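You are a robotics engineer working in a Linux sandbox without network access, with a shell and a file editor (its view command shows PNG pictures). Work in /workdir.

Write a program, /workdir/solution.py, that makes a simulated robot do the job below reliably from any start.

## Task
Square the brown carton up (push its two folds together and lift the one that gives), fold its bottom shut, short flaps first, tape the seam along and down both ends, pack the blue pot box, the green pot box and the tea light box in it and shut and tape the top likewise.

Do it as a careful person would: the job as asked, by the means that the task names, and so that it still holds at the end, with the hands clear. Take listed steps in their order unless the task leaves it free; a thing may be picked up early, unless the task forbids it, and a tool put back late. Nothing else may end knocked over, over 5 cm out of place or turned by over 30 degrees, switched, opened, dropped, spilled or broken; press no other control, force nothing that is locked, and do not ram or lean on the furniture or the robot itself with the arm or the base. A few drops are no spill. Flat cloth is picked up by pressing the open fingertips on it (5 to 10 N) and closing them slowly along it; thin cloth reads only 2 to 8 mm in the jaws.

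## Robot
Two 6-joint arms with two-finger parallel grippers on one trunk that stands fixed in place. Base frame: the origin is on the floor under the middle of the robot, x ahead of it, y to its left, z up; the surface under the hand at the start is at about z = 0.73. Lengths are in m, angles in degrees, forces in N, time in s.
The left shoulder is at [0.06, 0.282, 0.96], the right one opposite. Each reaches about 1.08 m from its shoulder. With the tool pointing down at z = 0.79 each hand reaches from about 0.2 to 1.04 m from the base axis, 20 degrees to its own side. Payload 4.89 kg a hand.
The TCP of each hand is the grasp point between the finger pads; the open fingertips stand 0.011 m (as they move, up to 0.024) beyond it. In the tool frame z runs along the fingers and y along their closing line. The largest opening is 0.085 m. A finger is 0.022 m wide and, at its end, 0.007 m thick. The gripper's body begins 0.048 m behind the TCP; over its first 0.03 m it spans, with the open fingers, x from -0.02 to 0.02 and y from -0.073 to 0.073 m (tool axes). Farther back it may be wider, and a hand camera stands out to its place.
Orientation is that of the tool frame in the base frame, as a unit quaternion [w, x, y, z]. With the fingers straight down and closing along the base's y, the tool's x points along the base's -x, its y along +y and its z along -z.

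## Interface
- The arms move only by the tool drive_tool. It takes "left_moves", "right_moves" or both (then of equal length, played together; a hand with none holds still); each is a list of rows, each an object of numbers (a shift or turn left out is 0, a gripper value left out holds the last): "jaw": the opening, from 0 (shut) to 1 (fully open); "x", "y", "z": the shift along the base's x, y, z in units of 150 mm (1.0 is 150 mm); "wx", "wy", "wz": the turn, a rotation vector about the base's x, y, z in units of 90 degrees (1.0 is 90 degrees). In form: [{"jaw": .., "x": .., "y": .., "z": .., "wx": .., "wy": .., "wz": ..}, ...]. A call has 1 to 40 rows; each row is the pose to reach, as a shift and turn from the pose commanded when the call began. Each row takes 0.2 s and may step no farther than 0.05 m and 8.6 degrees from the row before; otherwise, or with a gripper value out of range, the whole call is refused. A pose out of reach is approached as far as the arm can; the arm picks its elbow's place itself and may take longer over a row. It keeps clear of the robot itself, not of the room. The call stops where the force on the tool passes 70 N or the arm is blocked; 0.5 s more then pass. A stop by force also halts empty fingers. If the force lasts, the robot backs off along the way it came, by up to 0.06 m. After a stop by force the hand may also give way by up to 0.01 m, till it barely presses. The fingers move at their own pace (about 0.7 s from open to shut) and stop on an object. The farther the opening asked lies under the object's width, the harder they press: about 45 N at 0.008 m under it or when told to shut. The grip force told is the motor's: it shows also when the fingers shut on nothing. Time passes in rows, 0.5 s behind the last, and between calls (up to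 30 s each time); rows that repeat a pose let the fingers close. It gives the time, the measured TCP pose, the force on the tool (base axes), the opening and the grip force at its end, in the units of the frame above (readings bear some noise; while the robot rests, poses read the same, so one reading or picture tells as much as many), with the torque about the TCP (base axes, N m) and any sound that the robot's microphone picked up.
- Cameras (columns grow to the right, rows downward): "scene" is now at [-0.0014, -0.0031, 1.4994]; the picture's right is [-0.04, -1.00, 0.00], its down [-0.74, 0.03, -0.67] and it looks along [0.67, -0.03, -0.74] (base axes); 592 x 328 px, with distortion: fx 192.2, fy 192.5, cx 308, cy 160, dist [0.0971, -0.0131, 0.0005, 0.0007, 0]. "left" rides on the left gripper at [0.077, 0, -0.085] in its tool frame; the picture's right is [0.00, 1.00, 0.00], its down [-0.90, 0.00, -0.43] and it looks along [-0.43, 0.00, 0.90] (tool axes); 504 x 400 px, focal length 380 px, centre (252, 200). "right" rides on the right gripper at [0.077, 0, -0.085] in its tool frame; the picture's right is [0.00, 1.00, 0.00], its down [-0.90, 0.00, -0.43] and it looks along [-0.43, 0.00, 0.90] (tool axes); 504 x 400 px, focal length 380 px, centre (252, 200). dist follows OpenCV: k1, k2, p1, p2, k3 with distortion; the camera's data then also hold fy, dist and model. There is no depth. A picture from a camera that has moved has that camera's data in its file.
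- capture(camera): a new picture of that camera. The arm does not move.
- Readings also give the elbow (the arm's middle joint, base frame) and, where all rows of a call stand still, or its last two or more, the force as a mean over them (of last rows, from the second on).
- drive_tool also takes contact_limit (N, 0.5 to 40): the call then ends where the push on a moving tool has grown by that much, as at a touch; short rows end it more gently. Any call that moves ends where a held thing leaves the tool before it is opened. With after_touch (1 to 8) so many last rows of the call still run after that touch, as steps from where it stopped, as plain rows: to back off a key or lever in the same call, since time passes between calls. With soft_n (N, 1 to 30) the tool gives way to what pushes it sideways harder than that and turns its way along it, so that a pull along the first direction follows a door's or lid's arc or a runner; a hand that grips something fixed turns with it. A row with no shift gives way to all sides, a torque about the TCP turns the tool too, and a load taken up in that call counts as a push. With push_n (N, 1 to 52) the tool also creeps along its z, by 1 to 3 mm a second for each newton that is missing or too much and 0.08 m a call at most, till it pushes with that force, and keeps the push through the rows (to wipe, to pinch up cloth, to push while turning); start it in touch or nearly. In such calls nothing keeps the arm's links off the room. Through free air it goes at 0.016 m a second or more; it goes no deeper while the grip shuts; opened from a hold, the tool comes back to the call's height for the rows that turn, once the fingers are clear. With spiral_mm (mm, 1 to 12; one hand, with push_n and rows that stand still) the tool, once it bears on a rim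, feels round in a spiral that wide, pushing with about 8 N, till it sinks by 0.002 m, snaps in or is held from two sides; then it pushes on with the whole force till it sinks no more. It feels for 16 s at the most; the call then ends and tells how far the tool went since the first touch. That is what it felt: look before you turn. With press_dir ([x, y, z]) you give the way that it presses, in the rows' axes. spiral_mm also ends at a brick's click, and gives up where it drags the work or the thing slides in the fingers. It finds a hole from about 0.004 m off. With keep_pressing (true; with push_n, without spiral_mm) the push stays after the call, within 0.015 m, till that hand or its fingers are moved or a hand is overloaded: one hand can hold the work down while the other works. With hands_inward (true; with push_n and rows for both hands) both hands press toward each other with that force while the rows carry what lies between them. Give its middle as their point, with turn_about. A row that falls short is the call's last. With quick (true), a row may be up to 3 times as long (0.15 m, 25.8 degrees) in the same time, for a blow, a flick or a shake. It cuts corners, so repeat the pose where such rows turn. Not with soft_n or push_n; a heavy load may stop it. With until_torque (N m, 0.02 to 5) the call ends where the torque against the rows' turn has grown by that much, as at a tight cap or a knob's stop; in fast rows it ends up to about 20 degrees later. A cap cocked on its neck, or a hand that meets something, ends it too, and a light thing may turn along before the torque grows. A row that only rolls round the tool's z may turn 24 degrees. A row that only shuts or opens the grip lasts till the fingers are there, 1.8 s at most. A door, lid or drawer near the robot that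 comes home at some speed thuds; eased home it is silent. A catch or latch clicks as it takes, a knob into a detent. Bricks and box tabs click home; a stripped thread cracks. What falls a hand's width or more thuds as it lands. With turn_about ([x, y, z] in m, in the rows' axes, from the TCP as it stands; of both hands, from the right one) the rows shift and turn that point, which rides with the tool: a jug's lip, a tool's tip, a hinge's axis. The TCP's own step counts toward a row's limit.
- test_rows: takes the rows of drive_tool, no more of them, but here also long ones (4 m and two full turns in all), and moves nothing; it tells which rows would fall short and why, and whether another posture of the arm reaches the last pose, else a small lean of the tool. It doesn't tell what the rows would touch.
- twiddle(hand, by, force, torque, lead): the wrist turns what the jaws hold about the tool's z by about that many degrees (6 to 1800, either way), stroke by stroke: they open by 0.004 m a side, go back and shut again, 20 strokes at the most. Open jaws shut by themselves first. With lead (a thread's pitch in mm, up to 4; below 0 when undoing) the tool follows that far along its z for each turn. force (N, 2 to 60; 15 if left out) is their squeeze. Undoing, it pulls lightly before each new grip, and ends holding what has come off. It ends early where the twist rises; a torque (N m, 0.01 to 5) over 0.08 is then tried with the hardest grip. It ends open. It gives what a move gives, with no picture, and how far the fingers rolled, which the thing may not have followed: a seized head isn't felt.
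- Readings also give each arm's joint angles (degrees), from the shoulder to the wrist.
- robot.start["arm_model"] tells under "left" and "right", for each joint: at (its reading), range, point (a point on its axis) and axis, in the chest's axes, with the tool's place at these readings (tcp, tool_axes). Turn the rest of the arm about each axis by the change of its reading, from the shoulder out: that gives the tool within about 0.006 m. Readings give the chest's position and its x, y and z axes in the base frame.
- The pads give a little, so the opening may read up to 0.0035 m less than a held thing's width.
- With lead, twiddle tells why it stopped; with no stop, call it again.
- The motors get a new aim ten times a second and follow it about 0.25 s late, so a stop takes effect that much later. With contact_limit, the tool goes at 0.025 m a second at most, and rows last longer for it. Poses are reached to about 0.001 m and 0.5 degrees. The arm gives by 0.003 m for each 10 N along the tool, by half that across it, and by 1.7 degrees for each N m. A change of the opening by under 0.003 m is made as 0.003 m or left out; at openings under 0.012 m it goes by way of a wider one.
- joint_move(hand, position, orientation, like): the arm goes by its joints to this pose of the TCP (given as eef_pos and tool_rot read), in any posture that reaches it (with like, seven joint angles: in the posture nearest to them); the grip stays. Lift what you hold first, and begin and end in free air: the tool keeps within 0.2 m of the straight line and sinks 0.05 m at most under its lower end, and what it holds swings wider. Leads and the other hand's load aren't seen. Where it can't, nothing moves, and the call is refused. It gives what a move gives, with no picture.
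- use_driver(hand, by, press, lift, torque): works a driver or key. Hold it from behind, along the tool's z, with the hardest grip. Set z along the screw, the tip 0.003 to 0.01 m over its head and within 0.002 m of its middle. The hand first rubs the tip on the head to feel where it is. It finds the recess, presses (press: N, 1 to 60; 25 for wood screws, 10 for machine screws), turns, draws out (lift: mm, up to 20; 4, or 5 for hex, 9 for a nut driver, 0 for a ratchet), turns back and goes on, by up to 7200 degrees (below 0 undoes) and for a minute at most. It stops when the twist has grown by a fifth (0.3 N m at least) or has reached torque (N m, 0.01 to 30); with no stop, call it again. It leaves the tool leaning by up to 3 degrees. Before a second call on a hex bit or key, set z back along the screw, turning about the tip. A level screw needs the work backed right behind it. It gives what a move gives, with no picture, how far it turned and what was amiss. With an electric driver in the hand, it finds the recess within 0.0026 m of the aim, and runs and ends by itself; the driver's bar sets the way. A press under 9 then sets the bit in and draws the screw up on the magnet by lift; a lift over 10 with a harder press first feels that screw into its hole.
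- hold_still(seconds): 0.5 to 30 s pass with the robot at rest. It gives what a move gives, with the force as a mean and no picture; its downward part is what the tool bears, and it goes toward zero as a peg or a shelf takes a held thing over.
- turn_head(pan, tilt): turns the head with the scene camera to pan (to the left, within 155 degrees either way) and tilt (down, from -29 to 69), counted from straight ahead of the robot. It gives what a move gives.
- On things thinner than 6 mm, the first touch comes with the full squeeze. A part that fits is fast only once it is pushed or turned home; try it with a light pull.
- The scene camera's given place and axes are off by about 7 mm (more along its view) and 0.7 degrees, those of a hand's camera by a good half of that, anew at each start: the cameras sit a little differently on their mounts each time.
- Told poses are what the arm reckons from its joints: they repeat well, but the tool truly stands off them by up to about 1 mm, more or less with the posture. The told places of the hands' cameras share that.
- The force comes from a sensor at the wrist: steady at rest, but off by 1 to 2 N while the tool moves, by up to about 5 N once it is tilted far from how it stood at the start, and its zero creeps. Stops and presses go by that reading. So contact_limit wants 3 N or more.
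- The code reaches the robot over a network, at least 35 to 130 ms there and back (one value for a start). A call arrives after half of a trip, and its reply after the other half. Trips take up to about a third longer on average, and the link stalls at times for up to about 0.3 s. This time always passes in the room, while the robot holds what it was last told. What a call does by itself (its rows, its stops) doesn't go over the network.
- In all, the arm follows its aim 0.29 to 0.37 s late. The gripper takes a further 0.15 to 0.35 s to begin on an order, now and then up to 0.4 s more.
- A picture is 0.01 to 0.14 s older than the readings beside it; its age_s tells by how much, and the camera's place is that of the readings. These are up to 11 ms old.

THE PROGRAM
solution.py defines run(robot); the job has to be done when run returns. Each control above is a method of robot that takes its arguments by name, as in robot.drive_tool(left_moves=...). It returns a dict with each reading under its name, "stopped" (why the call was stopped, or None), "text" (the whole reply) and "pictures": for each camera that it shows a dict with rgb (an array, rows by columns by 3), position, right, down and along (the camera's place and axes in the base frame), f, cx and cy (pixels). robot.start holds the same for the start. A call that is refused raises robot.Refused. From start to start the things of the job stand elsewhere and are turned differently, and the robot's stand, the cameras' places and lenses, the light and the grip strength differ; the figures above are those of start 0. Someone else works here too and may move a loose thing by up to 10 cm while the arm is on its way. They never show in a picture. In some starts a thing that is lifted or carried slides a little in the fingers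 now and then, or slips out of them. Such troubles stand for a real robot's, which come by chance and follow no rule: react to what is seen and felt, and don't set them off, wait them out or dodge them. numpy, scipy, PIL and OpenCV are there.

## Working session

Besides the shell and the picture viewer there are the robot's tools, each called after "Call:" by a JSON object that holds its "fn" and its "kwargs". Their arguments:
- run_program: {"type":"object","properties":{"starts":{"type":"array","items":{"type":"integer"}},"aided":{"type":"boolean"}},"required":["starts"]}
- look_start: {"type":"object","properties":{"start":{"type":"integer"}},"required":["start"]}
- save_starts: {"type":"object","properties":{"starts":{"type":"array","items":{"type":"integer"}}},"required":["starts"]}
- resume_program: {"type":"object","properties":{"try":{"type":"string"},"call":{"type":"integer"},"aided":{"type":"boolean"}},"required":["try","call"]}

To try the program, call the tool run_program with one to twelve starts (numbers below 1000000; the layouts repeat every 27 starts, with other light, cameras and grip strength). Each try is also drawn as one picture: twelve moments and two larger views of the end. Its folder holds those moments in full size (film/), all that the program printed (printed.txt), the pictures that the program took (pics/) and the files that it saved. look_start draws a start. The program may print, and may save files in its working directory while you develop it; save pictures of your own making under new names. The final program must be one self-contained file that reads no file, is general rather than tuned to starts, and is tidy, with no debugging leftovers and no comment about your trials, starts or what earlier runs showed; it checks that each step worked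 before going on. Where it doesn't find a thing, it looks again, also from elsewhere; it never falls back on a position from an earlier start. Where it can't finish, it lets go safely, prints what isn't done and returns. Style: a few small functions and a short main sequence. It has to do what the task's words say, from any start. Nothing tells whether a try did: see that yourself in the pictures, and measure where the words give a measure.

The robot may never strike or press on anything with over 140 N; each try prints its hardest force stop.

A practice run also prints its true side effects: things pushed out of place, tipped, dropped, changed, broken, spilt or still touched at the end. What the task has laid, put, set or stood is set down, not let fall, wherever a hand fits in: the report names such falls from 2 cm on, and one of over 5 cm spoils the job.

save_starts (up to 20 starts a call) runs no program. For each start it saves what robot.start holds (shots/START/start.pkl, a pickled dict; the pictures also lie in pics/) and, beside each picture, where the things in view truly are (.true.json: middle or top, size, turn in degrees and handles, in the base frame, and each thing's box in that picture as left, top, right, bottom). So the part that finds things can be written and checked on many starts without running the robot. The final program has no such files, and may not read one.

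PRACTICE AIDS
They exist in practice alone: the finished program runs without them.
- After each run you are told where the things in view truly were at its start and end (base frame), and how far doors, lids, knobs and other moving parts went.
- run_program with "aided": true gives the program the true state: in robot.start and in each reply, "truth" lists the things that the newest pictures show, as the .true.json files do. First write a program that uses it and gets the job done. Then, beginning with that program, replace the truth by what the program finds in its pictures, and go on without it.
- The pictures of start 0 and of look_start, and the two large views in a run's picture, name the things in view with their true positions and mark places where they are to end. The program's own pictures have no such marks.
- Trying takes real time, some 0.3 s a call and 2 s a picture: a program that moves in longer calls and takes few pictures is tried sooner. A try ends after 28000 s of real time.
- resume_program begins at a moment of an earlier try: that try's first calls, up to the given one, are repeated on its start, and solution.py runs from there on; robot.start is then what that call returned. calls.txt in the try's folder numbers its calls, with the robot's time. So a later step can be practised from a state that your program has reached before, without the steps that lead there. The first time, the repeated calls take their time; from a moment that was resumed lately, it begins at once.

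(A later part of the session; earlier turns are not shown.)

```bash
cd /workdir; cat src/d1_match.py src/d2_eyes.py
```

```text
# ---------------------------------------------------------------- matching shapes to pictures
# A shape is a list of convex outlines: frame, corners in that frame, and the tint by which the inside stands out, if any.

WHITE, DARK, RED, WARM, BUFF = (0, 0.3, 0.7), (-0.3, -0.4, -0.3), (1, -1, 0), (1, 0, -1), (-0.8, 1.4, 0)
BY_CHANCE = 0.2


def rectangle(length, width):
    return np.array([[1, 1, 0], [-1, 1, 0], [-1, -1, 0], [1, -1, 0]]) * [length / 2, width / 2, 0]


def circle(radius):
    return radius * np.array([heading(deg) for deg in range(0, 360, 15)])


def hidden(eye, points, outlines):
    """Which points lie behind one of the rectangles."""
    behind = np.zeros(len(points), bool)
    for frame, corners, _ in outlines:
        if len(corners) == 4:
            a, b = apply(inv(frame), eye), apply(inv(frame), points)
            t = a[2] / (a[2] - b[:, 2] + 1e-12)
            behind |= (t > 0) & (t < 0.995) & (abs(a + t[:, None] * (b - a))[:, :2] < corners[0, :2]).all(axis=1)
    return behind


class View:
    """A picture, the pose of its camera, and the part of it that the balls of the arms leave free."""

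    def __init__(self, picture, camera, balls):
        self.camera, self.maps = camera, {}
        self.lens = np.array([[picture['f'], 0, picture['cx']], [0, picture.get('fy', picture['f']), picture['cy']], [0, 0, 1]])
        image = cv2.undistort(np.float32(picture['rgb']) + 20, self.lens, np.array(picture.get('dist', [0.0] * 5)))
        self.colours = np.log(np.maximum(image, 20))
        v, u = np.indices(image.shape[:2])
        rays = np.dstack([u, v, np.ones_like(u)]) @ inv(self.lens).T
        rays = np.float32(rays / norm(rays, axis=2, keepdims=True))
        free = image.min(axis=2) > 19.9
        for centre, radius in zip(apply(inv(camera), balls[:, :3]), balls[:, 3]):
            if norm(centre) > radius:
                free &= rays @ np.float32(centre) < np.sqrt(centre @ centre - radius ** 2)
        self.free = cv2.erode(np.uint8(free), np.ones((5, 5)), borderValue=0) > 0

    def pixels(self, points):
        """Of points in the camera's frame."""
        return points[..., :2] / np.maximum(points[..., 2:], 0.01) * np.diag(self.lens)[:2] + self.lens[:2, 2]

    def cells(self, points):
        u, v = np.moveaxis(self.pixels(points) + 0.5, -1, 0).astype(int)
        return v.clip(0, self.free.shape[0] - 1), u.clip(0, self.free.shape[1] - 1)

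    def ridges(self, tint):
        """For 24 directions, how strong an edge runs across that direction at each pixel, from 0 to 255."""
        grey = self.colours.mean(axis=2, keepdims=True)
        image = self.colours @ np.float32(tint) if tint else 2 * self.colours - grey
        (v, u), found = np.mgrid[-7:8, -7:8], [None] * 24
        for i in range(12):
            c, s = cosd(15 * i), sind(15 * i)
            kernel = (u * c + v * s) * np.exp(-(u * c + v * s) ** 2 / 2.9 - (v * c - u * s) ** 2 / 32)
            step = cv2.filter2D(image, -1, 2 * kernel / abs(kernel).sum())
            for j, size in ((i, step), (i + 12, -step)) if tint else ((i, norm(step, axis=2) / 1.7),):
                ahead, behind = (cv2.warpAffine(size, np.array([[1, 0, k * c], [0, 1, k * s]]), size.shape[::-1]) for k in (1, -1))
                faint = 0.05 + 3 * np.median(abs(size[::4, ::4]))
                found[j] = np.uint8(255 * size ** 2 / (size ** 2 + faint ** 2)) * (self.free & (size >= np.maximum(ahead, behind).clip(0)))
        return found if tint else found[:12] * 2

    def near_edges(self, tint, blur):
        if (tint, blur) not in self.maps:
            if not blur:
                maps = self.ridges(tint)
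            else:
                disc = cv2.getStructuringElement(cv2.MORPH_ELLIPSE, (2 * blur + 1,) * 2)
                maps = [cv2.GaussianBlur(cv2.dilate(one, disc), None, 0.8 * blur) for one in self.near_edges(tint, 0)]
            self.maps[tint, blur] = np.array(maps)
        return self.maps[tint, blur]

    def marks(self, outlines):
        """For each outline, points on its visible edges, and the direction in which the inside lies from each."""
        eye = self.camera[:3, 3]
        for frame, corners, _ in outlines:
            seen_from = inv(self.camera) @ frame
            if corners[:, 2].any():
                corners = corners[cv2.convexHull(np.float32(self.pixels(apply(seen_from, corners))), None, True, False)[:, 0]]
            elif apply(inv(frame), eye)[2] < 0:
                corners = corners[::-1]
            ring = np.vstack([corners, corners[:1]])
            along = np.r_[0, np.cumsum(norm(np.diff(ring, axis=0), axis=1))]
            step = np.clip(along[-1] / 60, 0.012 * apart(frame, self.camera), 0.012)
            points, ahead = (np.array([np.interp(np.arange(d, along[-1], step) + more, along, axis) for axis in ring.T]).T
                             for d, more in ((step / 2, 0), (step / 2, 1e-4)))
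            u, v = (self.pixels(apply(seen_from, ahead)) - self.pixels(apply(seen_from, points))).T
            shown = ~hidden(eye, apply(frame, points), outlines)
            yield points[shown], np.round(np.degrees(np.arctan2(-u, v)) / 15).astype(int)[shown] % 24


class Match:
    """How well shape(values) lies on the edges in the views, for values near the given ones."""

    def __init__(self, views, shape, values):
        outlines, nudged = shape(values), [shape(values + nudge) for nudge in 1e-4 * np.eye(len(values))]
        self.values, self.groups = values, []
        for view in views:
            for i, (points, directions) in enumerate(view.marks(outlines)):
                here, *there = (apply(inv(view.camera) @ some[i][0], points) for some in [outlines] + nudged)
                if len(points):
                    self.groups.append((view, outlines[i][2], directions, np.float32(here), np.float32((np.array(there) - here) / 1e-4)))

    def look_up(self, trials, tolerance):
        """For each trial and each mark: how near it is to a strong edge, and whether it can be seen."""
        strength, seen = [], []
        for view, tint, directions, points, slopes in self.groups:
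            blur = 2 ** int(np.log2(np.clip(tolerance * view.lens[0, 0] / np.median(norm(points, axis=1)), 1, 16)))
            v, u = view.cells(points + np.tensordot(np.float32(trials - self.values), slopes, 1))
            strength.append(view.near_edges(tint, blur)[directions, v, u])
            seen.append(view.free[v, u])
        return np.hstack(strength) / np.float32(255), np.hstack(seen)

    def scores(self, trials, tolerance):
        strength, seen = self.look_up(trials, tolerance)
        return ((strength - BY_CHANCE) * seen).sum(axis=1)

    def supports(self, trials, tolerance):
        """The mean strength of the edges under the marks that can be seen; less where only a few can."""
        strength, seen = self.look_up(trials, tolerance)
        return (strength * seen).sum(axis=1) / (seen.sum(axis=1) + 25)

    def support(self):
        return self.supports(self.values[None], 0.002)[0]


def refined(views, shape, start, spread):
    """The match near the start values, found by ever narrower random trials."""
    values, scatter = np.array(start, float), np.diag(spread) ** 2
    for tolerance in (0.008, 0.004, 0.002, 0.001):
        match = Match(views, shape, values)
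        for _ in range(4):
            trials = CHANCE.multivariate_normal(values, scatter, 400)
            scores = match.scores(trials, tolerance) - 0.5 * (((trials - start) / spread) ** 2).sum(axis=1)
            leading = trials[np.argsort(-scores)[:40]]
            values, scatter = leading.mean(axis=0), 1.5 * np.cov(leading.T) + np.diag(spread) ** 2 * (10 * tolerance) ** 2
    return Match(views, shape, values)


def searched(views, shape, spread, reach, yaws, step):
    """Matches at the most likely places; the first values are x, y and yaw."""
    xs, ys = (np.array_split(np.arange(-r, r, step), int(r / step / 16) + 1) for r in np.broadcast_to(reach, 2))
    tiles = [np.pad(list(itertools.product(x, y, [yaw])), [(0, 0), (0, len(spread) - 3)]) for x in xs for y in ys for yaw in yaws]
    supports = np.hstack([Match(views, shape, tile.mean(axis=0)).supports(tile, 1.3 * step) for tile in tiles])
    trials, found = np.vstack(tiles), []
    for _ in range(2 + len(xs)):
        start = trials[np.argmax(supports)]
        supports[(norm(trials[:, :2] - start[:2], axis=1) < 4 * step) & (abs(trials[:, 2] - start[2]) < 100)] = 0
        found.append(refined(views, shape, start, spread))
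    return found


# ---------------------------------------------------------------- how the things look

PICTURE = CAMERA @ turn(Z, 90)  # a hand camera's right, down and along in the tool frame
BOARD_TOP, TAPE_WIDTH = 0.742, 0.048
CONVINCING = {'board': 0.3, 'leaflet': 0.3, 'tape gun': 0.5, 'tape': 0.35, 'flat carton': 0.2, **dict.fromkeys(BOXES, 0.5)}
SUPPORT = {}  # DEV
G = dict(hx0=-0.1525, hx1=-0.0245, hy=-0.018, hw=0.02, hh=0.044, hz=0.0297, hr=0.005, rx=0.036, ry=0.0087, rr=0.0537, rz1=0.054, rz0=0.005, hub=0.0365, hubz=0.0535,
         ll=0.42, lh=0.297, ly=0.0, lz=0.0)


def block(size, rounding=0.0):
    corners = np.array(list(itertools.product((-1, 1), repeat=3)))
    bulges = rounding * np.array([unit(v) for v in itertools.product((0, 1), repeat=3) if any(v)])
    return (corners[:, None] * (np.array(size) / 2 - rounding + bulges)).reshape(-1, 3)


def fingers_shape(frame):
    """The open fingers: the light side of each, and its dark pad with the rounded end."""
    pad = [(s * (0.0059 + 0.0051 * cosd(a)), 0.0046 + 0.0051 * sind(a)) for s in (-1, 1) for a in (0, 30, 60, 90)]
    pad += [(-0.011, -0.027), (0.011, -0.027)]
    return ([(frame @ shift(0.011, s * 0.0467, -0.01) @ turn(Y, 90), rectangle(0.034, 0.0051), WHITE) for s in (-1, 1)]
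            + [(frame, np.array([(x, s * y, z) for x, z in pad for y in (0.0425, 0.0441)]), DARK) for s in (-1, 1)])


def board_shape(frame):
    return [(frame @ shift(z=-0.006), block((*BOARD, 0.012)), WARM)]


def leaflet_shape(frame):
    return [(frame @ turn(X, LEAFLET_LEAN + 90), rectangle(*LEAFLET), WHITE)]


def gun_shape(frame):
    roll = frame @ shift(G['rx'], G['ry'])
    return [(frame @ shift((G['hx0'] + G['hx1']) / 2, G['hy'], G['hz']), block((G['hx1'] - G['hx0'], G['hw'], G['hh']), G['hr']), RED),
            (roll @ shift(z=G['hubz']), circle(G['hub']), RED), (roll @ shift(z=G['rz1']), circle(G['rr']), None),
            (roll, np.vstack([circle(G['rr']) + z * Z for z in (G['rz0'], G['rz1'])]), None)]


def box_shape(frame, name):
    length, width, height = BOXES[name]
    return [(frame @ shift(z=height), rectangle(length, width), WHITE), (frame @ shift(z=height / 2), block(BOXES[name]), None)]


def flat_shape(frame):
    """The upper layer: a long panel, and a short one that slopes down to the fold that gives, which is at the frame's x."""
    crease = frame @ shift(0.03, 0, 0.0128)
    outlines = [(crease @ shift(y=s * (WALL + FLAP) / 2), rectangle(0.0057, FLAP), DARK) for s in (-1, 1)]
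    for panel, length in ((crease @ shift(-LENGTH / 2), LENGTH), (crease @ turn(Y, 2.2) @ shift(WIDTH / 2), WIDTH)):
        outlines += [(panel, rectangle(length, WALL), BUFF), (panel, rectangle(length - 0.0055, FLAT[1]), BUFF)]
    return outlines


def carton_shape(frame, shear, flaps):
    """Both faces of the walls and flaps. flaps tells how far those that show are folded inward, by hand and kind."""
    outlines = []
    for hand, long in itertools.product(HANDS, (True, False)):
        at = hinge(frame, hand, long) @ (shift(y=-WIDTH / 2 * sind(shear)) if long else turn(Z, -shear))
        width, high = (LENGTH, WALL) if long else (WIDTH, WALL - 0.008)
        plates = [(at @ shift(z=-high), high, width)]
        if frame[2, 3] > BOARD_TOP + UPRIGHT + FLAP / 2:
            low = FLAP + (WALL - high) / 2
            plates.append((at @ shift(z=-high - low), low, width - 0.0055))
        if (hand, long) in flaps:
            plates.append((at @ turn(Y, -flaps[hand, long]), FLAP + 0.0007, width - 0.0055))
        outlines += [(foot @ shift(x, 0, tall / 2) @ turn(Y, 90), rectangle(tall, wide), None) for foot, tall, wide in plates for x in (0, CARD)]
    return outlines


def tape_shape(frame):
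    return [(frame @ shift(z=0.001), rectangle(LENGTH + 2 * CARD, TAPE_WIDTH), RED)]


def shape_of(name, frame, shear=0.0, left=0.0, right=0.0):
    plain = {'board': board_shape, 'leaflet': leaflet_shape, 'tape gun': gun_shape, 'flat carton': flat_shape, 'tape': tape_shape}
    if name in plain or name in BOXES:
        return plain[name](frame) if name in plain else box_shape(frame, name)
    state = name.split()[0]
    folded = 90 if state in ('shut', 'taped') else -47 if 'spread' in name else 0
    flaps = {('left', True): folded + left, ('right', True): folded + right}
    if state == 'open':
        flaps.update({(hand, False): 0 for hand in HANDS})
    seam = {'shut': [(frame @ shift(z=0.0005), rectangle(LENGTH, 0.002), DARK)], 'taped': tape_shape(frame)}
    return carton_shape(frame, shear, flaps) + seam.get(state, [])


def doubts(name):
    """By how much the values after x, y and yaw may be off: a box's height and tilt, the carton's shear and long flaps."""
    if name in BOXES:
        return [0.004, 6, 6]
    if 'carton' in name and 'flat' not in name:
        return [6 if name == 'open carton' else 1] + [6 if 'spread' in name else 2] * 2
    return []


def moved(name, guess, values):
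    frame = pose(guess[:3, 3]) @ turn(Z, azimuth(guess[:3, 0])) @ shift(*values[:2]) @ turn(Z, values[2])
    if name in BOXES:
        middle = BOXES[name][2] / 2
        return frame @ shift(z=middle + values[3]) @ turn(X, values[4]) @ turn(Y, values[5]) @ shift(z=-middle)
    return frame


def right_colour(views, name, frame):
    """The two pot boxes differ in the picture on their lids."""
    if 'pot' not in name:
        return True
    lid = apply(frame, [(x, y, BOXES[name][2]) for x in np.linspace(-0.022, 0.022, 11) for y in np.linspace(-0.022, 0.022, 11)])
    blueness = 0
    for view in views:
        cells = view.cells(apply(inv(view.camera), lid))
        blue = view.colours[cells][view.free[cells]] @ [0, -1, 1]
        blueness += (blue - np.median(blue)).sum() if len(blue) else 0
    return (blueness > 0) == ('blue' in name)


def sighted(views, name, guess, reach, swing, step=0.006, suits=None):
    """The frame at which the views show that thing, within reach of the guess and turned by up to swing; or None."""
    def shape(values):
        return shape_of(name, moved(name, guess, values), *values[3:])
    spread = np.array([step, step, 3, *doubts(name)])
    near = refined(views, shape, 0 * spread, spread)
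    matches = [near] + searched(views, shape, spread, reach, np.arange(-swing, swing + 1, 7.5), step)
    for match in sorted(matches, key=lambda match: -match.support() * (1.1 if match is near else 1)):
        frame = moved(name, guess, match.values)
        if match.support() > CONVINCING.get(name, 0.28) and right_colour(views, name, frame) and (not suits or suits(frame)):
            SUPPORT[name] = match  # DEV
            return frame
    return None


def facing(frame, direction):
    """The frame, turned round if its x points away from that direction."""
    return frame if frame[:3, 0] @ direction > 0 else frame @ turn(Z, 180)


def finger_balls(tool, opening):
    tip = 0.011 + 0.013 * np.sqrt(max(0, 1 - opening / 0.085))
    chain = np.array([(0, opening / 2 + 0.005, tip - 0.008, 0.012), (0, opening / 2 + 0.01, tip - 0.035, 0.015),
                      (0, opening / 2 + 0.02, tip - 0.047, 0.016), (0, 0.055, -0.06, 0.022)])
    balls = np.vstack([np.linspace(a, b, 4) * [1, s, 1, 1] for a, b in zip(chain, chain[1:]) for s in (-1, 1)])
    return np.c_[apply(tool, balls[:, :3]), balls[:, 3]]


class Eyes:
    def __init__(self, robot, arms):
        self.robot, self.arms = robot, arms
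        self.mounts = {}  # hand: where its camera really sits, in the frame that it is told to have

    def view(self, camera):
        picture, arms = self.robot.capture(camera=camera)['pictures'][camera], self.arms
        if camera in HANDS and camera not in self.mounts:
            self.calibrate(camera, [self.robot.start['pictures'][camera], picture])
        told = pose(picture['position'], np.array([picture[axis] for axis in ('right', 'down', 'along')]).T)
        balls = [finger_balls(arms.measured(h), arms.width(h)) for h in HANDS]
        balls += [arm_balls(h, joints(h, arms.measured(h)), None, False) for h in HANDS if h != camera]
        return View(picture, told @ self.mounts.get(camera, pose()), np.vstack(balls))

    def calibrate(self, hand, pictures):
        """A camera sees its own open fingers shifted by as much as it sits off its place."""
        views = [View(picture, PICTURE, np.zeros((0, 4))) for picture in pictures]
        match = max((refined(views, lambda off: fingers_shape(pose(PICTURE[:3, :3] @ off)), np.zeros(3), np.array([0.003, 0.003, 0.005]))
                     for _ in range(3)), key=Match.support)
        self.mounts[hand] = pose(-match.values)

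    def glance(self):
        """Board and leaflet as the head sees them, or None."""
        views = [self.view('scene')]
        board = sighted(views, 'board', shift(0.6, 0.1, BOARD_TOP), (0.4, 0.6), 90, step=0.02)
        if board is None:
            return None
        board = facing(board, cross(Z, board[:3, 3]))
        leaflet = sighted(views, 'leaflet', board @ shift(0, -0.31, 0.121), (0.3, 0.12), 30, step=0.012)
        return None if leaflet is None else Bench(board, leaflet)

    def survey(self, views, rough):
        """The bench and the flat carton's frame as the hands see them; what they do not show is None."""
        board = sighted(views, 'board', rough.board, 0.06, 7.5)
        board = rough.board if board is None else board
        leaflet = board @ inv(rough.board) @ rough.leaflet
        closer = sighted(views, 'leaflet', leaflet, 0.03, 7.5)
        bench, reach = Bench(board, leaflet if closer is None else closer), np.array(BOARD) / 2
        bench.gun = sighted(views, 'tape gun', board, reach, 180, step=0.01)
        for name in reversed(BOXES):
            def apart_from_others(frame):
                return all(gap_between(frame, BOXES[name], T, BOXES[other]) > -0.01 for other, T in bench.boxes.items() if T is not None)
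            bench.boxes[name] = sighted(views, name, board, reach + 0.04, 45 if 'pot' in name else 90, suits=apart_from_others)
        return bench, sighted(views, 'flat carton', board, reach - 0.05, 180, step=0.008)

    def find(self, name, guess, hands, reach):
        return sighted([self.view(hand) for hand in hands], name, guess, reach, 90 if name in BOXES else 15 + 250 * reach)

    def held(self, name, hand, grip):
        """The tool's pose in the frame of the thing that it holds, which may have slid and turned between the fingers."""
        def slid(values):
            return grip @ shift(values[0], 0, values[1]) @ turn(Y, values[2])

        def shape(values):
            return shape_of(name, self.arms.measured(hand) @ inv(slid(values)))
        views, spread = [self.view(hand)], np.array([0.002, 0.002, 2])
        matches = [refined(views, shape, 0 * spread, spread)] + searched(views, shape, spread, (0.018, 0.018), range(-18, 19, 3), 0.002)
        match = max(matches, key=lambda match: match.scores(match.values[None], 0.001)[0] - norm(match.values / spread))
        SUPPORT[name] = match  # DEV
        return slid(match.values) if match.support() > 0.4 else None
```

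```bash
cd /workdir; cat src/e_steps.py src/d_truth.py
```

```text
# ---------------------------------------------------------------- the steps

class Job:
    def __init__(self, robot):
        self.arms, self.eyes = Arms(robot), Eyes(robot)
        self.bench = self.carton = self.yaw = None
        self.grip, self.spread = GUN_HELD, False

    # ---- getting about and looking

    def stand(self):
        return angles({h: self.arms.measured(h) for h in HANDS})

    def travel(self, station, opening=None):
        """Bring the hands there through free air."""
        for _ in range(3):
            self.arms.aim.update({h: self.arms.measured(h) for h in station})
            stop = self.arms.swing(route(self.bench, self.stand(), angles(station)), opening=opening,
                                   holding=any(h in self.bench.loads for h in station))
            if not stop:
                return
        raise Trouble(stop)

    def rest(self, *hands):
        self.travel({h: pose((0.45, 0.45 * SIDE[h], 1.05)) @ pointing(-Z, -X) for h in hands})

    def locate(self, shape, guess):
        """Find a thing from above."""
        for attempt in range(4):
            view = choose_view(self.bench, self.stand(), guess[:3, 3], 0.32 + 0.04 * attempt, 3 * attempt)
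            self.travel(view, 0.085)
            found = self.eyes.find(shape, guess, view)
            if found is not None:
                return found
        raise Trouble('the %s is not to be seen' % shape)

    def approach(self, shape, frame, station, note, opening):
        """Go to station(frame), and make sure from there that the thing has stayed where it was."""
        for _ in range(4):
            note(frame)
            self.travel(station(frame), opening)
            seen = self.eyes.find(shape, frame, station(frame))
            if seen is not None and apart(seen, frame) < 0.012 and norm(rotvec(seen, frame)) < 6:
                note(seen)
                return seen
            frame = self.locate(shape, frame if seen is None else seen)
        raise Trouble('the %s does not stay in place' % shape)

    def shape(self, name):
        return name + ' spread' * self.spread

    def note_carton(self, frame, flaps=FLAP):
        self.carton, footprint = frame, SPREAD if self.spread else (LENGTH + 0.01, WIDTH + 0.02)
        self.bench.put_carton(frame, (*footprint, frame[2, 3] - self.bench.board[2, 3] + flaps))

    def note_flat(self, frame):
        self.bench.put_carton(frame, (*FLAT, 0.012))

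    def survey(self):
        self.bench = self.eyes.glance()
        for hand in HANDS:
            middle = apply(self.bench.board, (0.2 * SIDE[hand], -0.04, 0))
            self.travel(choose_view(self.bench, self.stand(), middle, 0.55, among=[hand]), 0.085)
        self.bench, self.flat, self.gives = self.eyes.survey()
        self.note_flat(self.flat)

    # ---- boxes

    def pick(self, name, places):
        """Take a box and lift it; gives the hand and the place that suits the grip."""
        arms, bench, grip, (length, width, height) = self.arms, self.bench, box_grip(name), BOXES[name]
        hand, box, place = choose_grip(bench, name, places)
        self.rest(*(h for h in HANDS if h != hand))
        box = self.approach(name, box, lambda b: {hand: shift(z=0.08) @ b @ grip}, lambda b: bench.boxes.update({name: b}),
                            width + 0.022)
        arms.glide([{hand: shift(z=0.035) @ box @ grip}])
        arms.glide([{hand: box @ grip}], limit=6)
        arms.wait([hand], 6, width - 0.004)
        if arms.grip(hand) < 3:
            raise Slipped('the fingers missed the %s' % name)
        del bench.boxes[name]
        bench.busy.add(hand)
        bench.loads[hand] = np.array([[*apply(inv(grip), (x, 0, height / 2)), 0.036] for x in np.array([-0.5, 0, 0.5]) * (length - width)])
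        arms.glide([{hand: shift(z=0.08) @ box @ grip}], holding=True)
        return hand, place

    def place(self, name, hand, place, over):
        arms, grip = self.arms, box_grip(name)
        self.travel({hand: shift(z=over) @ place @ grip})
        grip = self.eyes.held(name, hand, grip)

        def station(z):
            return {hand: shift(z=z) @ place @ grip}
        arms.glide([station(over), station(0.008)], limit=6, holding=True)
        z = arms.feel(station, np.arange(0.008, -0.011, -0.002), {hand: Z}, 2.5, holding=True)
        arms.glide([station(z)] * 5, BOXES[name][1] + 0.007)
        del self.bench.loads[hand]
        self.bench.busy.discard(hand)
        arms.glide([station(0.03)], step=0.01)
        arms.glide([station(over - 0.01)], step=0.025)

    def set_aside(self, areas):
        for name in in_the_way(self.bench, areas, self.spot):
            places = [T @ turned for T in free_places(self.bench, name, areas, self.spot)[:6] for turned in box_turns(name)]
            hand, place = self.pick(name, places)
            self.place(name, hand, place, 0.08)
            self.bench.boxes[name] = place

    def pack(self, name):
        hand, place = self.pick(name, box_slots(self.carton, name))
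        self.place(name, hand, place, self.carton[2, 3] + FLAP + 0.02 - place[2, 3])

    # ---- squaring up

    def drag(self, flat, place):
        """Slide the flat carton along under the fingertips."""
        def station(frame, z, hand, yaw):
            return {hand: frame @ shift(z=0.022 + z) @ turn(Z, yaw) @ pointing(-Z, X)}
        way, _ = best(list(itertools.product(HANDS, range(0, 360, 90))),
                      lambda way: least_room(self.bench, [station(T, z, *way) for T in (flat, place) for z in (0, 0.06)]))
        self.travel(station(flat, 0.06, *way), 0.085)
        z = self.arms.feel(lambda z: station(flat, z, *way), np.arange(0.012, -0.015, -0.003), {way[0]: Z}, 10)
        self.arms.glide([station(place, z, *way), station(place, 0.06, *way)], step=0.01)

    def make_room(self):
        """Choose where to open the carton and where to work on it, and clear both places."""
        self.flat = self.locate('flat carton', self.flat)
        self.note_flat(self.flat)
        place, self.opening = choose_opening(self.bench, self.flat, self.gives)
        self.spot = choose_spot(self.bench, self.opening)
        self.set_aside(opening_area(self.flat) + opening_area(place))
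        if apart(place, self.flat) > 0:
            self.drag(self.flat, place)
            self.flat = self.locate('flat carton', place)

    def square_up(self):
        """Push the folds together, lift the one that gives until the carton is wide open, and stand it on end."""
        arms, hands, lying = self.arms, self.opening.hands, self.opening.lying
        flat = self.approach('flat carton', self.flat, lambda f: hands(lying(f, 0, 0.07), 0, -0.012), self.note_flat, 0)
        outward = {h: s * flat[:3, 0] for h, s in SIDE.items()}
        arms.glide([hands(lying(flat, 0, 0.025), 0, -0.012)])
        beside = hands(lying(flat, 0), 0, -0.012)
        arms.glide([beside], limit=8)
        arms.glide([raised(beside, -0.0055)] * 3)
        self.opening.lower = {h: beside[h][2, 3] - arms.measured(h)[2, 3] - 0.0004 for h in HANDS}
        firm = arms.feel(lambda d: hands(lying(flat, 0), 0, d), [-0.012, *np.arange(-0.002, 0.02, 0.003)], outward, 25)
        arms.glide([hands(lying(flat, a, np.interp(a, [20, 50], [0, 0.002])), a, np.interp(a, [8, 30, 60], [firm, 0.003, 0]))
                    for a in np.arange(2.5, 131, 2.5)], step=0.03)
        wide = lying(flat, FOLD_STOP, 0.002)
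        firm = arms.feel(lambda d: hands(wide, FOLD_STOP, d), np.arange(-0.002, 0.014, 0.002), outward, 13)
        high = self.opening.standing(self.spot, 0.14)
        arms.glide([hands(between(shift(z=0.06) @ wide, high, t), FOLD_STOP, firm) for t in np.linspace(0, 1, 16)], step=0.025)
        up = arms.feel(lambda z: hands(self.opening.standing(self.spot, z), FOLD_STOP, firm),
                       np.arange(0.015, -0.02, -0.003), dict.fromkeys(HANDS, Z), 1.5)
        down = self.opening.standing(self.spot, up)
        arms.glide([hands(down, a) for a in range(FOLD_STOP, 45, -5)] + [hands(down, 50, -0.01)])
        self.note_carton(self.spot @ shift(z=UPENDED))
        self.carton = self.locate('open carton', self.carton)

    # ---- flaps

    def fold_short_flaps(self):
        """Bend both in as far as they go, so that they stay shut when they spring back."""
        arms = self.arms
        carton = self.approach(self.shape('open carton'), self.carton, lambda c: raised(on_short_flaps(c, 0, 0.025), 0.05), self.note_carton, 0)
        arms.glide([on_short_flaps(carton, 0, 0.025)] + [on_short_flaps(carton, a) for a in range(0, 162, 7)], limit=20)
        end = arms.feel(lambda a: on_short_flaps(carton, a), np.arange(165, 198, 4), {h: -s * carton[:3, 0] for h, s in SIDE.items()}, 3)
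        arms.glide([on_short_flaps(carton, a) for a in np.linspace(end, 70, 10)] + [raised(on_short_flaps(carton, 70), 0.08)], step=0.025)

    def fold_long_flaps(self):
        """Fold both; the left hand keeps one down while the right hand turns, and then holds both."""
        arms, first = self.arms, -50 if self.spread else 0
        carton = self.approach(self.shape('half-shut carton'), self.carton, lambda c: on_long_flaps(c, first, 0.035), self.note_carton, 0)
        self.yaw, _ = holding_yaw(self.bench, carton)
        arms.glide([on_long_flaps(carton, a) for a in range(first, 91, 10)], limit=20)
        self.spread = False
        self.note_carton(carton)
        self.eyes.find('dev folded', carton, ['left'])  # DEV
        arms.feel(lambda down: only('left', on_long_flaps(carton, 90, down=down)), np.arange(0, 0.025, 0.003), {'left': Z}, 4)
        arms.glide([only('right', on_long_flaps(carton, a, out)) for a, out in ((70, 0), (50, 0), (30, 0), (10, 0.035))], step=0.025)
        self.travel(on_second_flap(carton, -20, self.yaw, 0.035), 0.085)
        self.eyes.find('dev hover', carton, HANDS)  # DEV
        arms.glide([on_second_flap(carton, a, self.yaw) for a in range(10, 81, 10)]
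                   + [on_second_flap(carton, 90, self.yaw, 0.004, 0.05), on_seam(carton, 0.05, self.yaw, 0.004)], limit=20)
        arms.feel(lambda gap: on_seam(carton, 0.05, self.yaw, gap), [0.004, *np.arange(-0.003, -0.025, -0.003)], {'right': Z}, 11)
        self.bench.busy.add('right')
        self.note_carton(carton, flaps=0)
        arms.glide([only('left', raised(on_long_flaps(carton, a, out), z)) for a, out, z in ((90, 0, 0.02), (60, 0.04, 0.03))], step=0.025)
        self.note_carton(self.locate('shut carton', carton), flaps=0)

    def spread_long_flaps(self):
        """Bend the long flaps outward, out of the way of the hand that packs."""
        carton = self.approach('open carton', self.carton, lambda c: raised(in_long_flaps(c, 0, 0.016), 0.05), self.note_carton, 0)
        self.arms.glide([in_long_flaps(carton, 0, 0.016)] + [in_long_flaps(carton, a) for a in range(-10, -101, -10)], limit=15)
        self.arms.glide([in_long_flaps(carton, a) for a in range(-90, -19, 10)] + [raised(in_long_flaps(carton, -20), 0.06)], step=0.025)
        self.spread = True
        self.note_carton(carton)

    # ---- tape

    def take_gun(self):
        arms, bench = self.arms, self.bench
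        gun = self.approach('tape gun', self.locate('tape gun', bench.gun), lambda g: {'left': g @ GUN_TAKEN @ shift(z=-0.09)},
                            lambda g: setattr(bench, 'gun', g), 0.051)
        arms.glide([{'left': gun @ GUN_TAKEN}], limit=10)
        arms.wait(['left'], 6, 0)
        if not 0.016 < arms.width('left') < 0.028:
            raise Slipped('the fingers missed the handle of the tape gun')
        self.gun_place, bench.gun = gun, None
        bench.loads.update(GUN_LOAD)
        bench.busy.add('left')
        arms.glide([{'left': shift(z=z) @ gun @ GUN_TAKEN} for z in (0.02, 0.09)], holding=True)

    def return_gun(self):
        arms, bench = self.arms, self.bench

        def station(z):
            return {'left': shift(z=z) @ self.gun_place @ self.grip}
        self.travel(station(0.08))
        z = arms.feel(station, [0.016, *np.arange(0.008, -0.02, -0.002)], {'left': Z}, 4, holding=True)
        arms.glide([station(z)] * 5, 0.051)
        del bench.loads['left']
        bench.busy.discard('left')
        arms.glide([{'left': station(z)['left'] @ shift(z=-0.09)}])
        bench.gun = self.gun_place

    def roller(self):
        """Where the roller is, along and over the carton's upper face."""
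        return apply(inv(self.carton) @ self.arms.measured('left') @ inv(self.grip), ROLLER)[[0, 2]]

    def roll(self, *places):
        self.arms.glide([rolling(self.carton, *place, self.grip) for place in (*places, places[-1])], step=0.008, deg=4, holding=True)

    def roll_on_top(self, up, *places):
        """Roll along the seam, aiming a little under where the roller finds it."""
        for along, pitch in places:
            self.roll((along, up, pitch))
            up = self.roller()[1] - np.interp(pitch, [70, 120], [0.0055, 0.0035])
        return up

    def let_go_of_seam(self, along):
        off = raised(on_seam(self.carton, along, self.yaw), 0.045)
        self.arms.glide([off, {'right': pose(-0.11 * self.carton[:3, 1] + 0.03 * Z) @ off['right']}], step=0.025)
        self.bench.busy.discard('right')

    def run_tape(self):
        """Up the right end, along the seam, down the left end, and cut."""
        arms, carton, ahead = self.arms, self.carton, self.carton[:3, 0]
        self.travel(rolling(carton, -0.15, -0.03, 70))
        self.grip = self.eyes.held('tape gun', 'left', GUN_HELD)
        arms.aim['left'] = arms.measured('left')
        arms.sounds.clear()
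        near = arms.feel(lambda s: rolling(carton, s, -DOWN_THE_END, 70, self.grip), [-0.14, *np.arange(-0.122, -0.09, 0.003)],
                         {'left': -ahead}, 6, holding=True)
        self.roll((near, 0.019, 70))
        up = arms.feel(lambda up: rolling(carton, near + 0.008, up, 70, self.grip), np.arange(0.019, -0.004, -0.002),
                       {'left': Z}, 6, holding=True)
        up = self.roll_on_top(up, (-0.07, 70), (-0.04, 70))
        if not any('rip' in sound for sound in arms.sounds):
            raise Trouble('no tape comes off the roll')
        self.let_go_of_seam(0.05)
        up = self.roll_on_top(up, (-0.01, 73), (0.02, 82), (0.045, 93), (0.065, 106), (0.085, 120))
        self.travel(raised(on_seam(carton, -0.045, self.yaw), 0.04))
        arms.feel(lambda gap: on_seam(carton, -0.045, self.yaw, gap), [0.008, *np.arange(0, -0.025, -0.003)], {'right': Z}, 14)
        self.bench.busy.add('right')
        self.eyes.held('tape gun', 'left', self.grip)  # DEV
        self.roll((0.095, up + 0.001, 125), (0.105, up + 0.001, 130), (0.115, up - 0.002, 135), (0.122, up - 0.008, 140))
        far = arms.feel(lambda s: rolling(carton, s, up - 0.018, 145, self.grip), np.arange(0.124, 0.095, -0.002),
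                        {'left': ahead}, 5.5, holding=True)
        self.roll((far, -DOWN_THE_END, 145))
        for pitch in range(141, 104, -4):
            self.roll((far, -DOWN_THE_END, pitch))
            if any('snap' in sound for sound in arms.sounds):
                break
        else:
            raise Trouble('the blade does not cut the tape')
        self.roll((far + 0.04, -DOWN_THE_END, pitch), (far + 0.05, 0, pitch))
        self.let_go_of_seam(-0.045)

    def shut_and_tape(self):
        self.fold_short_flaps()
        self.fold_long_flaps()
        self.take_gun()
        self.run_tape()
        self.return_gun()

    # ---- turning over

    def tip(self, spot, tilt, was, start, end):
        """Take the carton by its ends, at its middle, and tip it by a quarter turn."""
        arms, outward = self.arms, {h: s * spot[:3, 0] for h, s in SIDE.items()}
        arms.glide([on_ends(spot @ shift(z=start), t, -0.03) for t in np.linspace(was, tilt, 12)], step=0.03)
        firm = arms.feel(lambda d: on_ends(spot @ shift(z=start), tilt, d), [-0.012, *np.arange(-0.002, 0.014, 0.002)], outward, 14)
        arms.glide([on_ends(spot @ shift(z=0.125), tilt + t, firm) for t in np.linspace(0, 90, 14)], step=0.02)
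        z = arms.feel(lambda z: on_ends(spot @ shift(z=z), tilt + 90, firm), end + np.arange(0.012, -0.015, -0.003),
                      dict.fromkeys(HANDS, Z), 2)
        arms.glide([on_ends(spot @ shift(z=z), tilt + 90, -0.03)])

    def turn_over(self):
        standing, lying = UPENDED / 2, (WIDTH + 2 * CARD) / 2
        tilt, _ = tipping_tilt(self.bench, self.carton @ shift(z=-UPENDED))
        carton = self.approach('taped carton', self.locate('taped carton', self.carton), lambda c: on_ends(c @ shift(z=-standing), tilt + 45, -0.04),
                               lambda c: self.note_carton(c, flaps=0), 0.043)
        spot = carton @ shift(z=-UPENDED)
        self.tip(spot, tilt, tilt + 45, standing, lying)
        self.tip(spot, tilt, tilt + 90, lying, standing)
        self.arms.glide([on_ends(spot @ shift(z=standing), tilt + t, -0.04) for t in (90, 75, 60, 45)], step=0.03)
        self.note_carton(spot @ shift(z=UPRIGHT))
        self.carton = self.locate('open carton', self.carton)

    def pack_boxes(self):
        self.spread_long_flaps()
        for name in BOXES:
            self.pack(name)
        self.locate('open carton spread', self.carton)


def run(robot):
    job = Job(robot)
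    steps = [('look the table over', job.survey), ('make room', job.make_room), ('square the carton up', job.square_up),
             ('shut and tape the bottom', job.shut_and_tape), ('turn the carton over', job.turn_over),
             ('pack the boxes', job.pack_boxes), ('shut and tape the top', job.shut_and_tape)]
    for done, (_, step) in enumerate(steps):
        step()
    job.locate('taped carton', job.carton)
    inspect_ends(job)  # DEV
    job.rest(*HANDS)


# ---------------------------------------------------------------- DEV: eyes from the truth
LAYOUTS = np.array([[0.82, 0.123, 0.781, 0.109, -135.0], [0.396, 0.416, 0.422, 0.474, -90.0], [0.671, 0.018, 0.678, 0.011, -135.0], [0.692, 0.158, 0.659, 0.155, -135.0], [0.578, 0.12, 0.631, 0.116, -135.0], [0.637, 0.128, 0.64, 0.109, -135.0], [0.622, 0.066, 0.629, 0.058, -135.0], [0.628, 0.109, 0.642, 0.118, -134.0], [0.629, 0.111, 0.636, 0.105, -134.0], [0.654, 0.16, 0.66, 0.154, -134.0], [0.712, 0.214, 0.719, 0.207, -133.0], [0.636, 0.213, 0.719, 0.186, -134.0], [0.763, 0.123, 0.77, 0.116, -135.0], [0.618, 0.124, 0.625, 0.118, -134.0], [0.641, 0.082, 0.653, 0.056, -136.0], [0.685, 0.127, 0.692, 0.12, -136.0], [0.702, 0.116, 0.708, 0.11, -134.0], [0.71, 0.085, 0.76, 0.06, -135.0], [0.618, 0.135, 0.625, 0.128, -135.0], [0.621, 0.121, 0.644, 0.055, -133.0], [0.642, 0.06, 0.649, 0.054, -134.0], [0.622, 0.058, 0.63, 0.051, -138.0], [0.686, 0.192, 0.693, 0.185, -138.0], [0.62, 0.061, 0.628, 0.055, -137.0], [0.653, 0.086, 0.66, 0.079, -134.0], [0.705, 0.135, 0.667, 0.074, -135.0], [0.696, 0.048, 0.708, 0.033, -135.0]])


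class TruthEyes:
    def __init__(self, robot):
        self.robot, self.known = robot, {}
        self.take(robot.start)

    def take(self, reply):
        t = reply.get('truth') or []
        now = {x['name']: x for x in (t['things'] if isinstance(t, dict) else t)}
        self.known.update(now)
        return now

    def snap(self, cameras):
        now = {}
        for c in cameras:
            now.update(self.take(self.robot.capture(camera=c)))
        return now

    def bench(self):
        K = self.known
        on = lambda t, z=0.742, more=0: pose([*t['centre'][:2], z]) @ turn(Z, t['yaw'] + more)
        if 'packing board' in K:
            board = on(K['packing board'], more=180)
        else:
            row = min(LAYOUTS, key=lambda r: norm(r[:2] - true_frame('flat carton', K, None)[:2, 3]))
            board = pose([*row[2:4], 0.742]) @ turn(Z, row[4] + 180)
        leaf = on(K['carton leaflet'], 0.863, 180) @ shift(y=0.027) if 'carton leaflet' in K else board @ shift(0, -0.3, 0.121)
        return Bench(board, leaf)

    def glance(self):
        b = self.bench()
        return Bench(b.board, b.board @ shift(0, -0.3, 0.121))

    def survey(self):
        self.snap(['left', 'right', 'scene'])
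        b, K = self.bench(), self.known
        b.gun = true_frame('tape gun', K, None)
        b.boxes = {n: true_frame(n, K, None) for n in BOXES}
        return b, true_frame('flat carton', K, None), 1

    def find(self, shape, guess, hands):
        now = self.snap(hands)
        found = true_frame(shape, now, guess)
        if found is None:
            now.update(self.snap(['scene']))
            found = true_frame(shape, now, guess)
        print('  find', shape, 'off', None if found is None else off(guess, found))
        return guess if found is None else found

    def held(self, shape, hand, grip):
        now = self.snap([hand])
        tool = tool_of(self.robot.last, hand)
        if shape in BOXES and shape in now:
            t = now[shape]
            print('  held', shape, t, 'expected centre', apply(tool @ inv(grip), (0, 0, BOXES[shape][2] / 2)).round(4))
        elif shape == 'tape gun' and 'red tape gun' in now:
            grip = true_gun_grip(now['red tape gun'], tool)
        return grip


Eyes = TruthEyes
```

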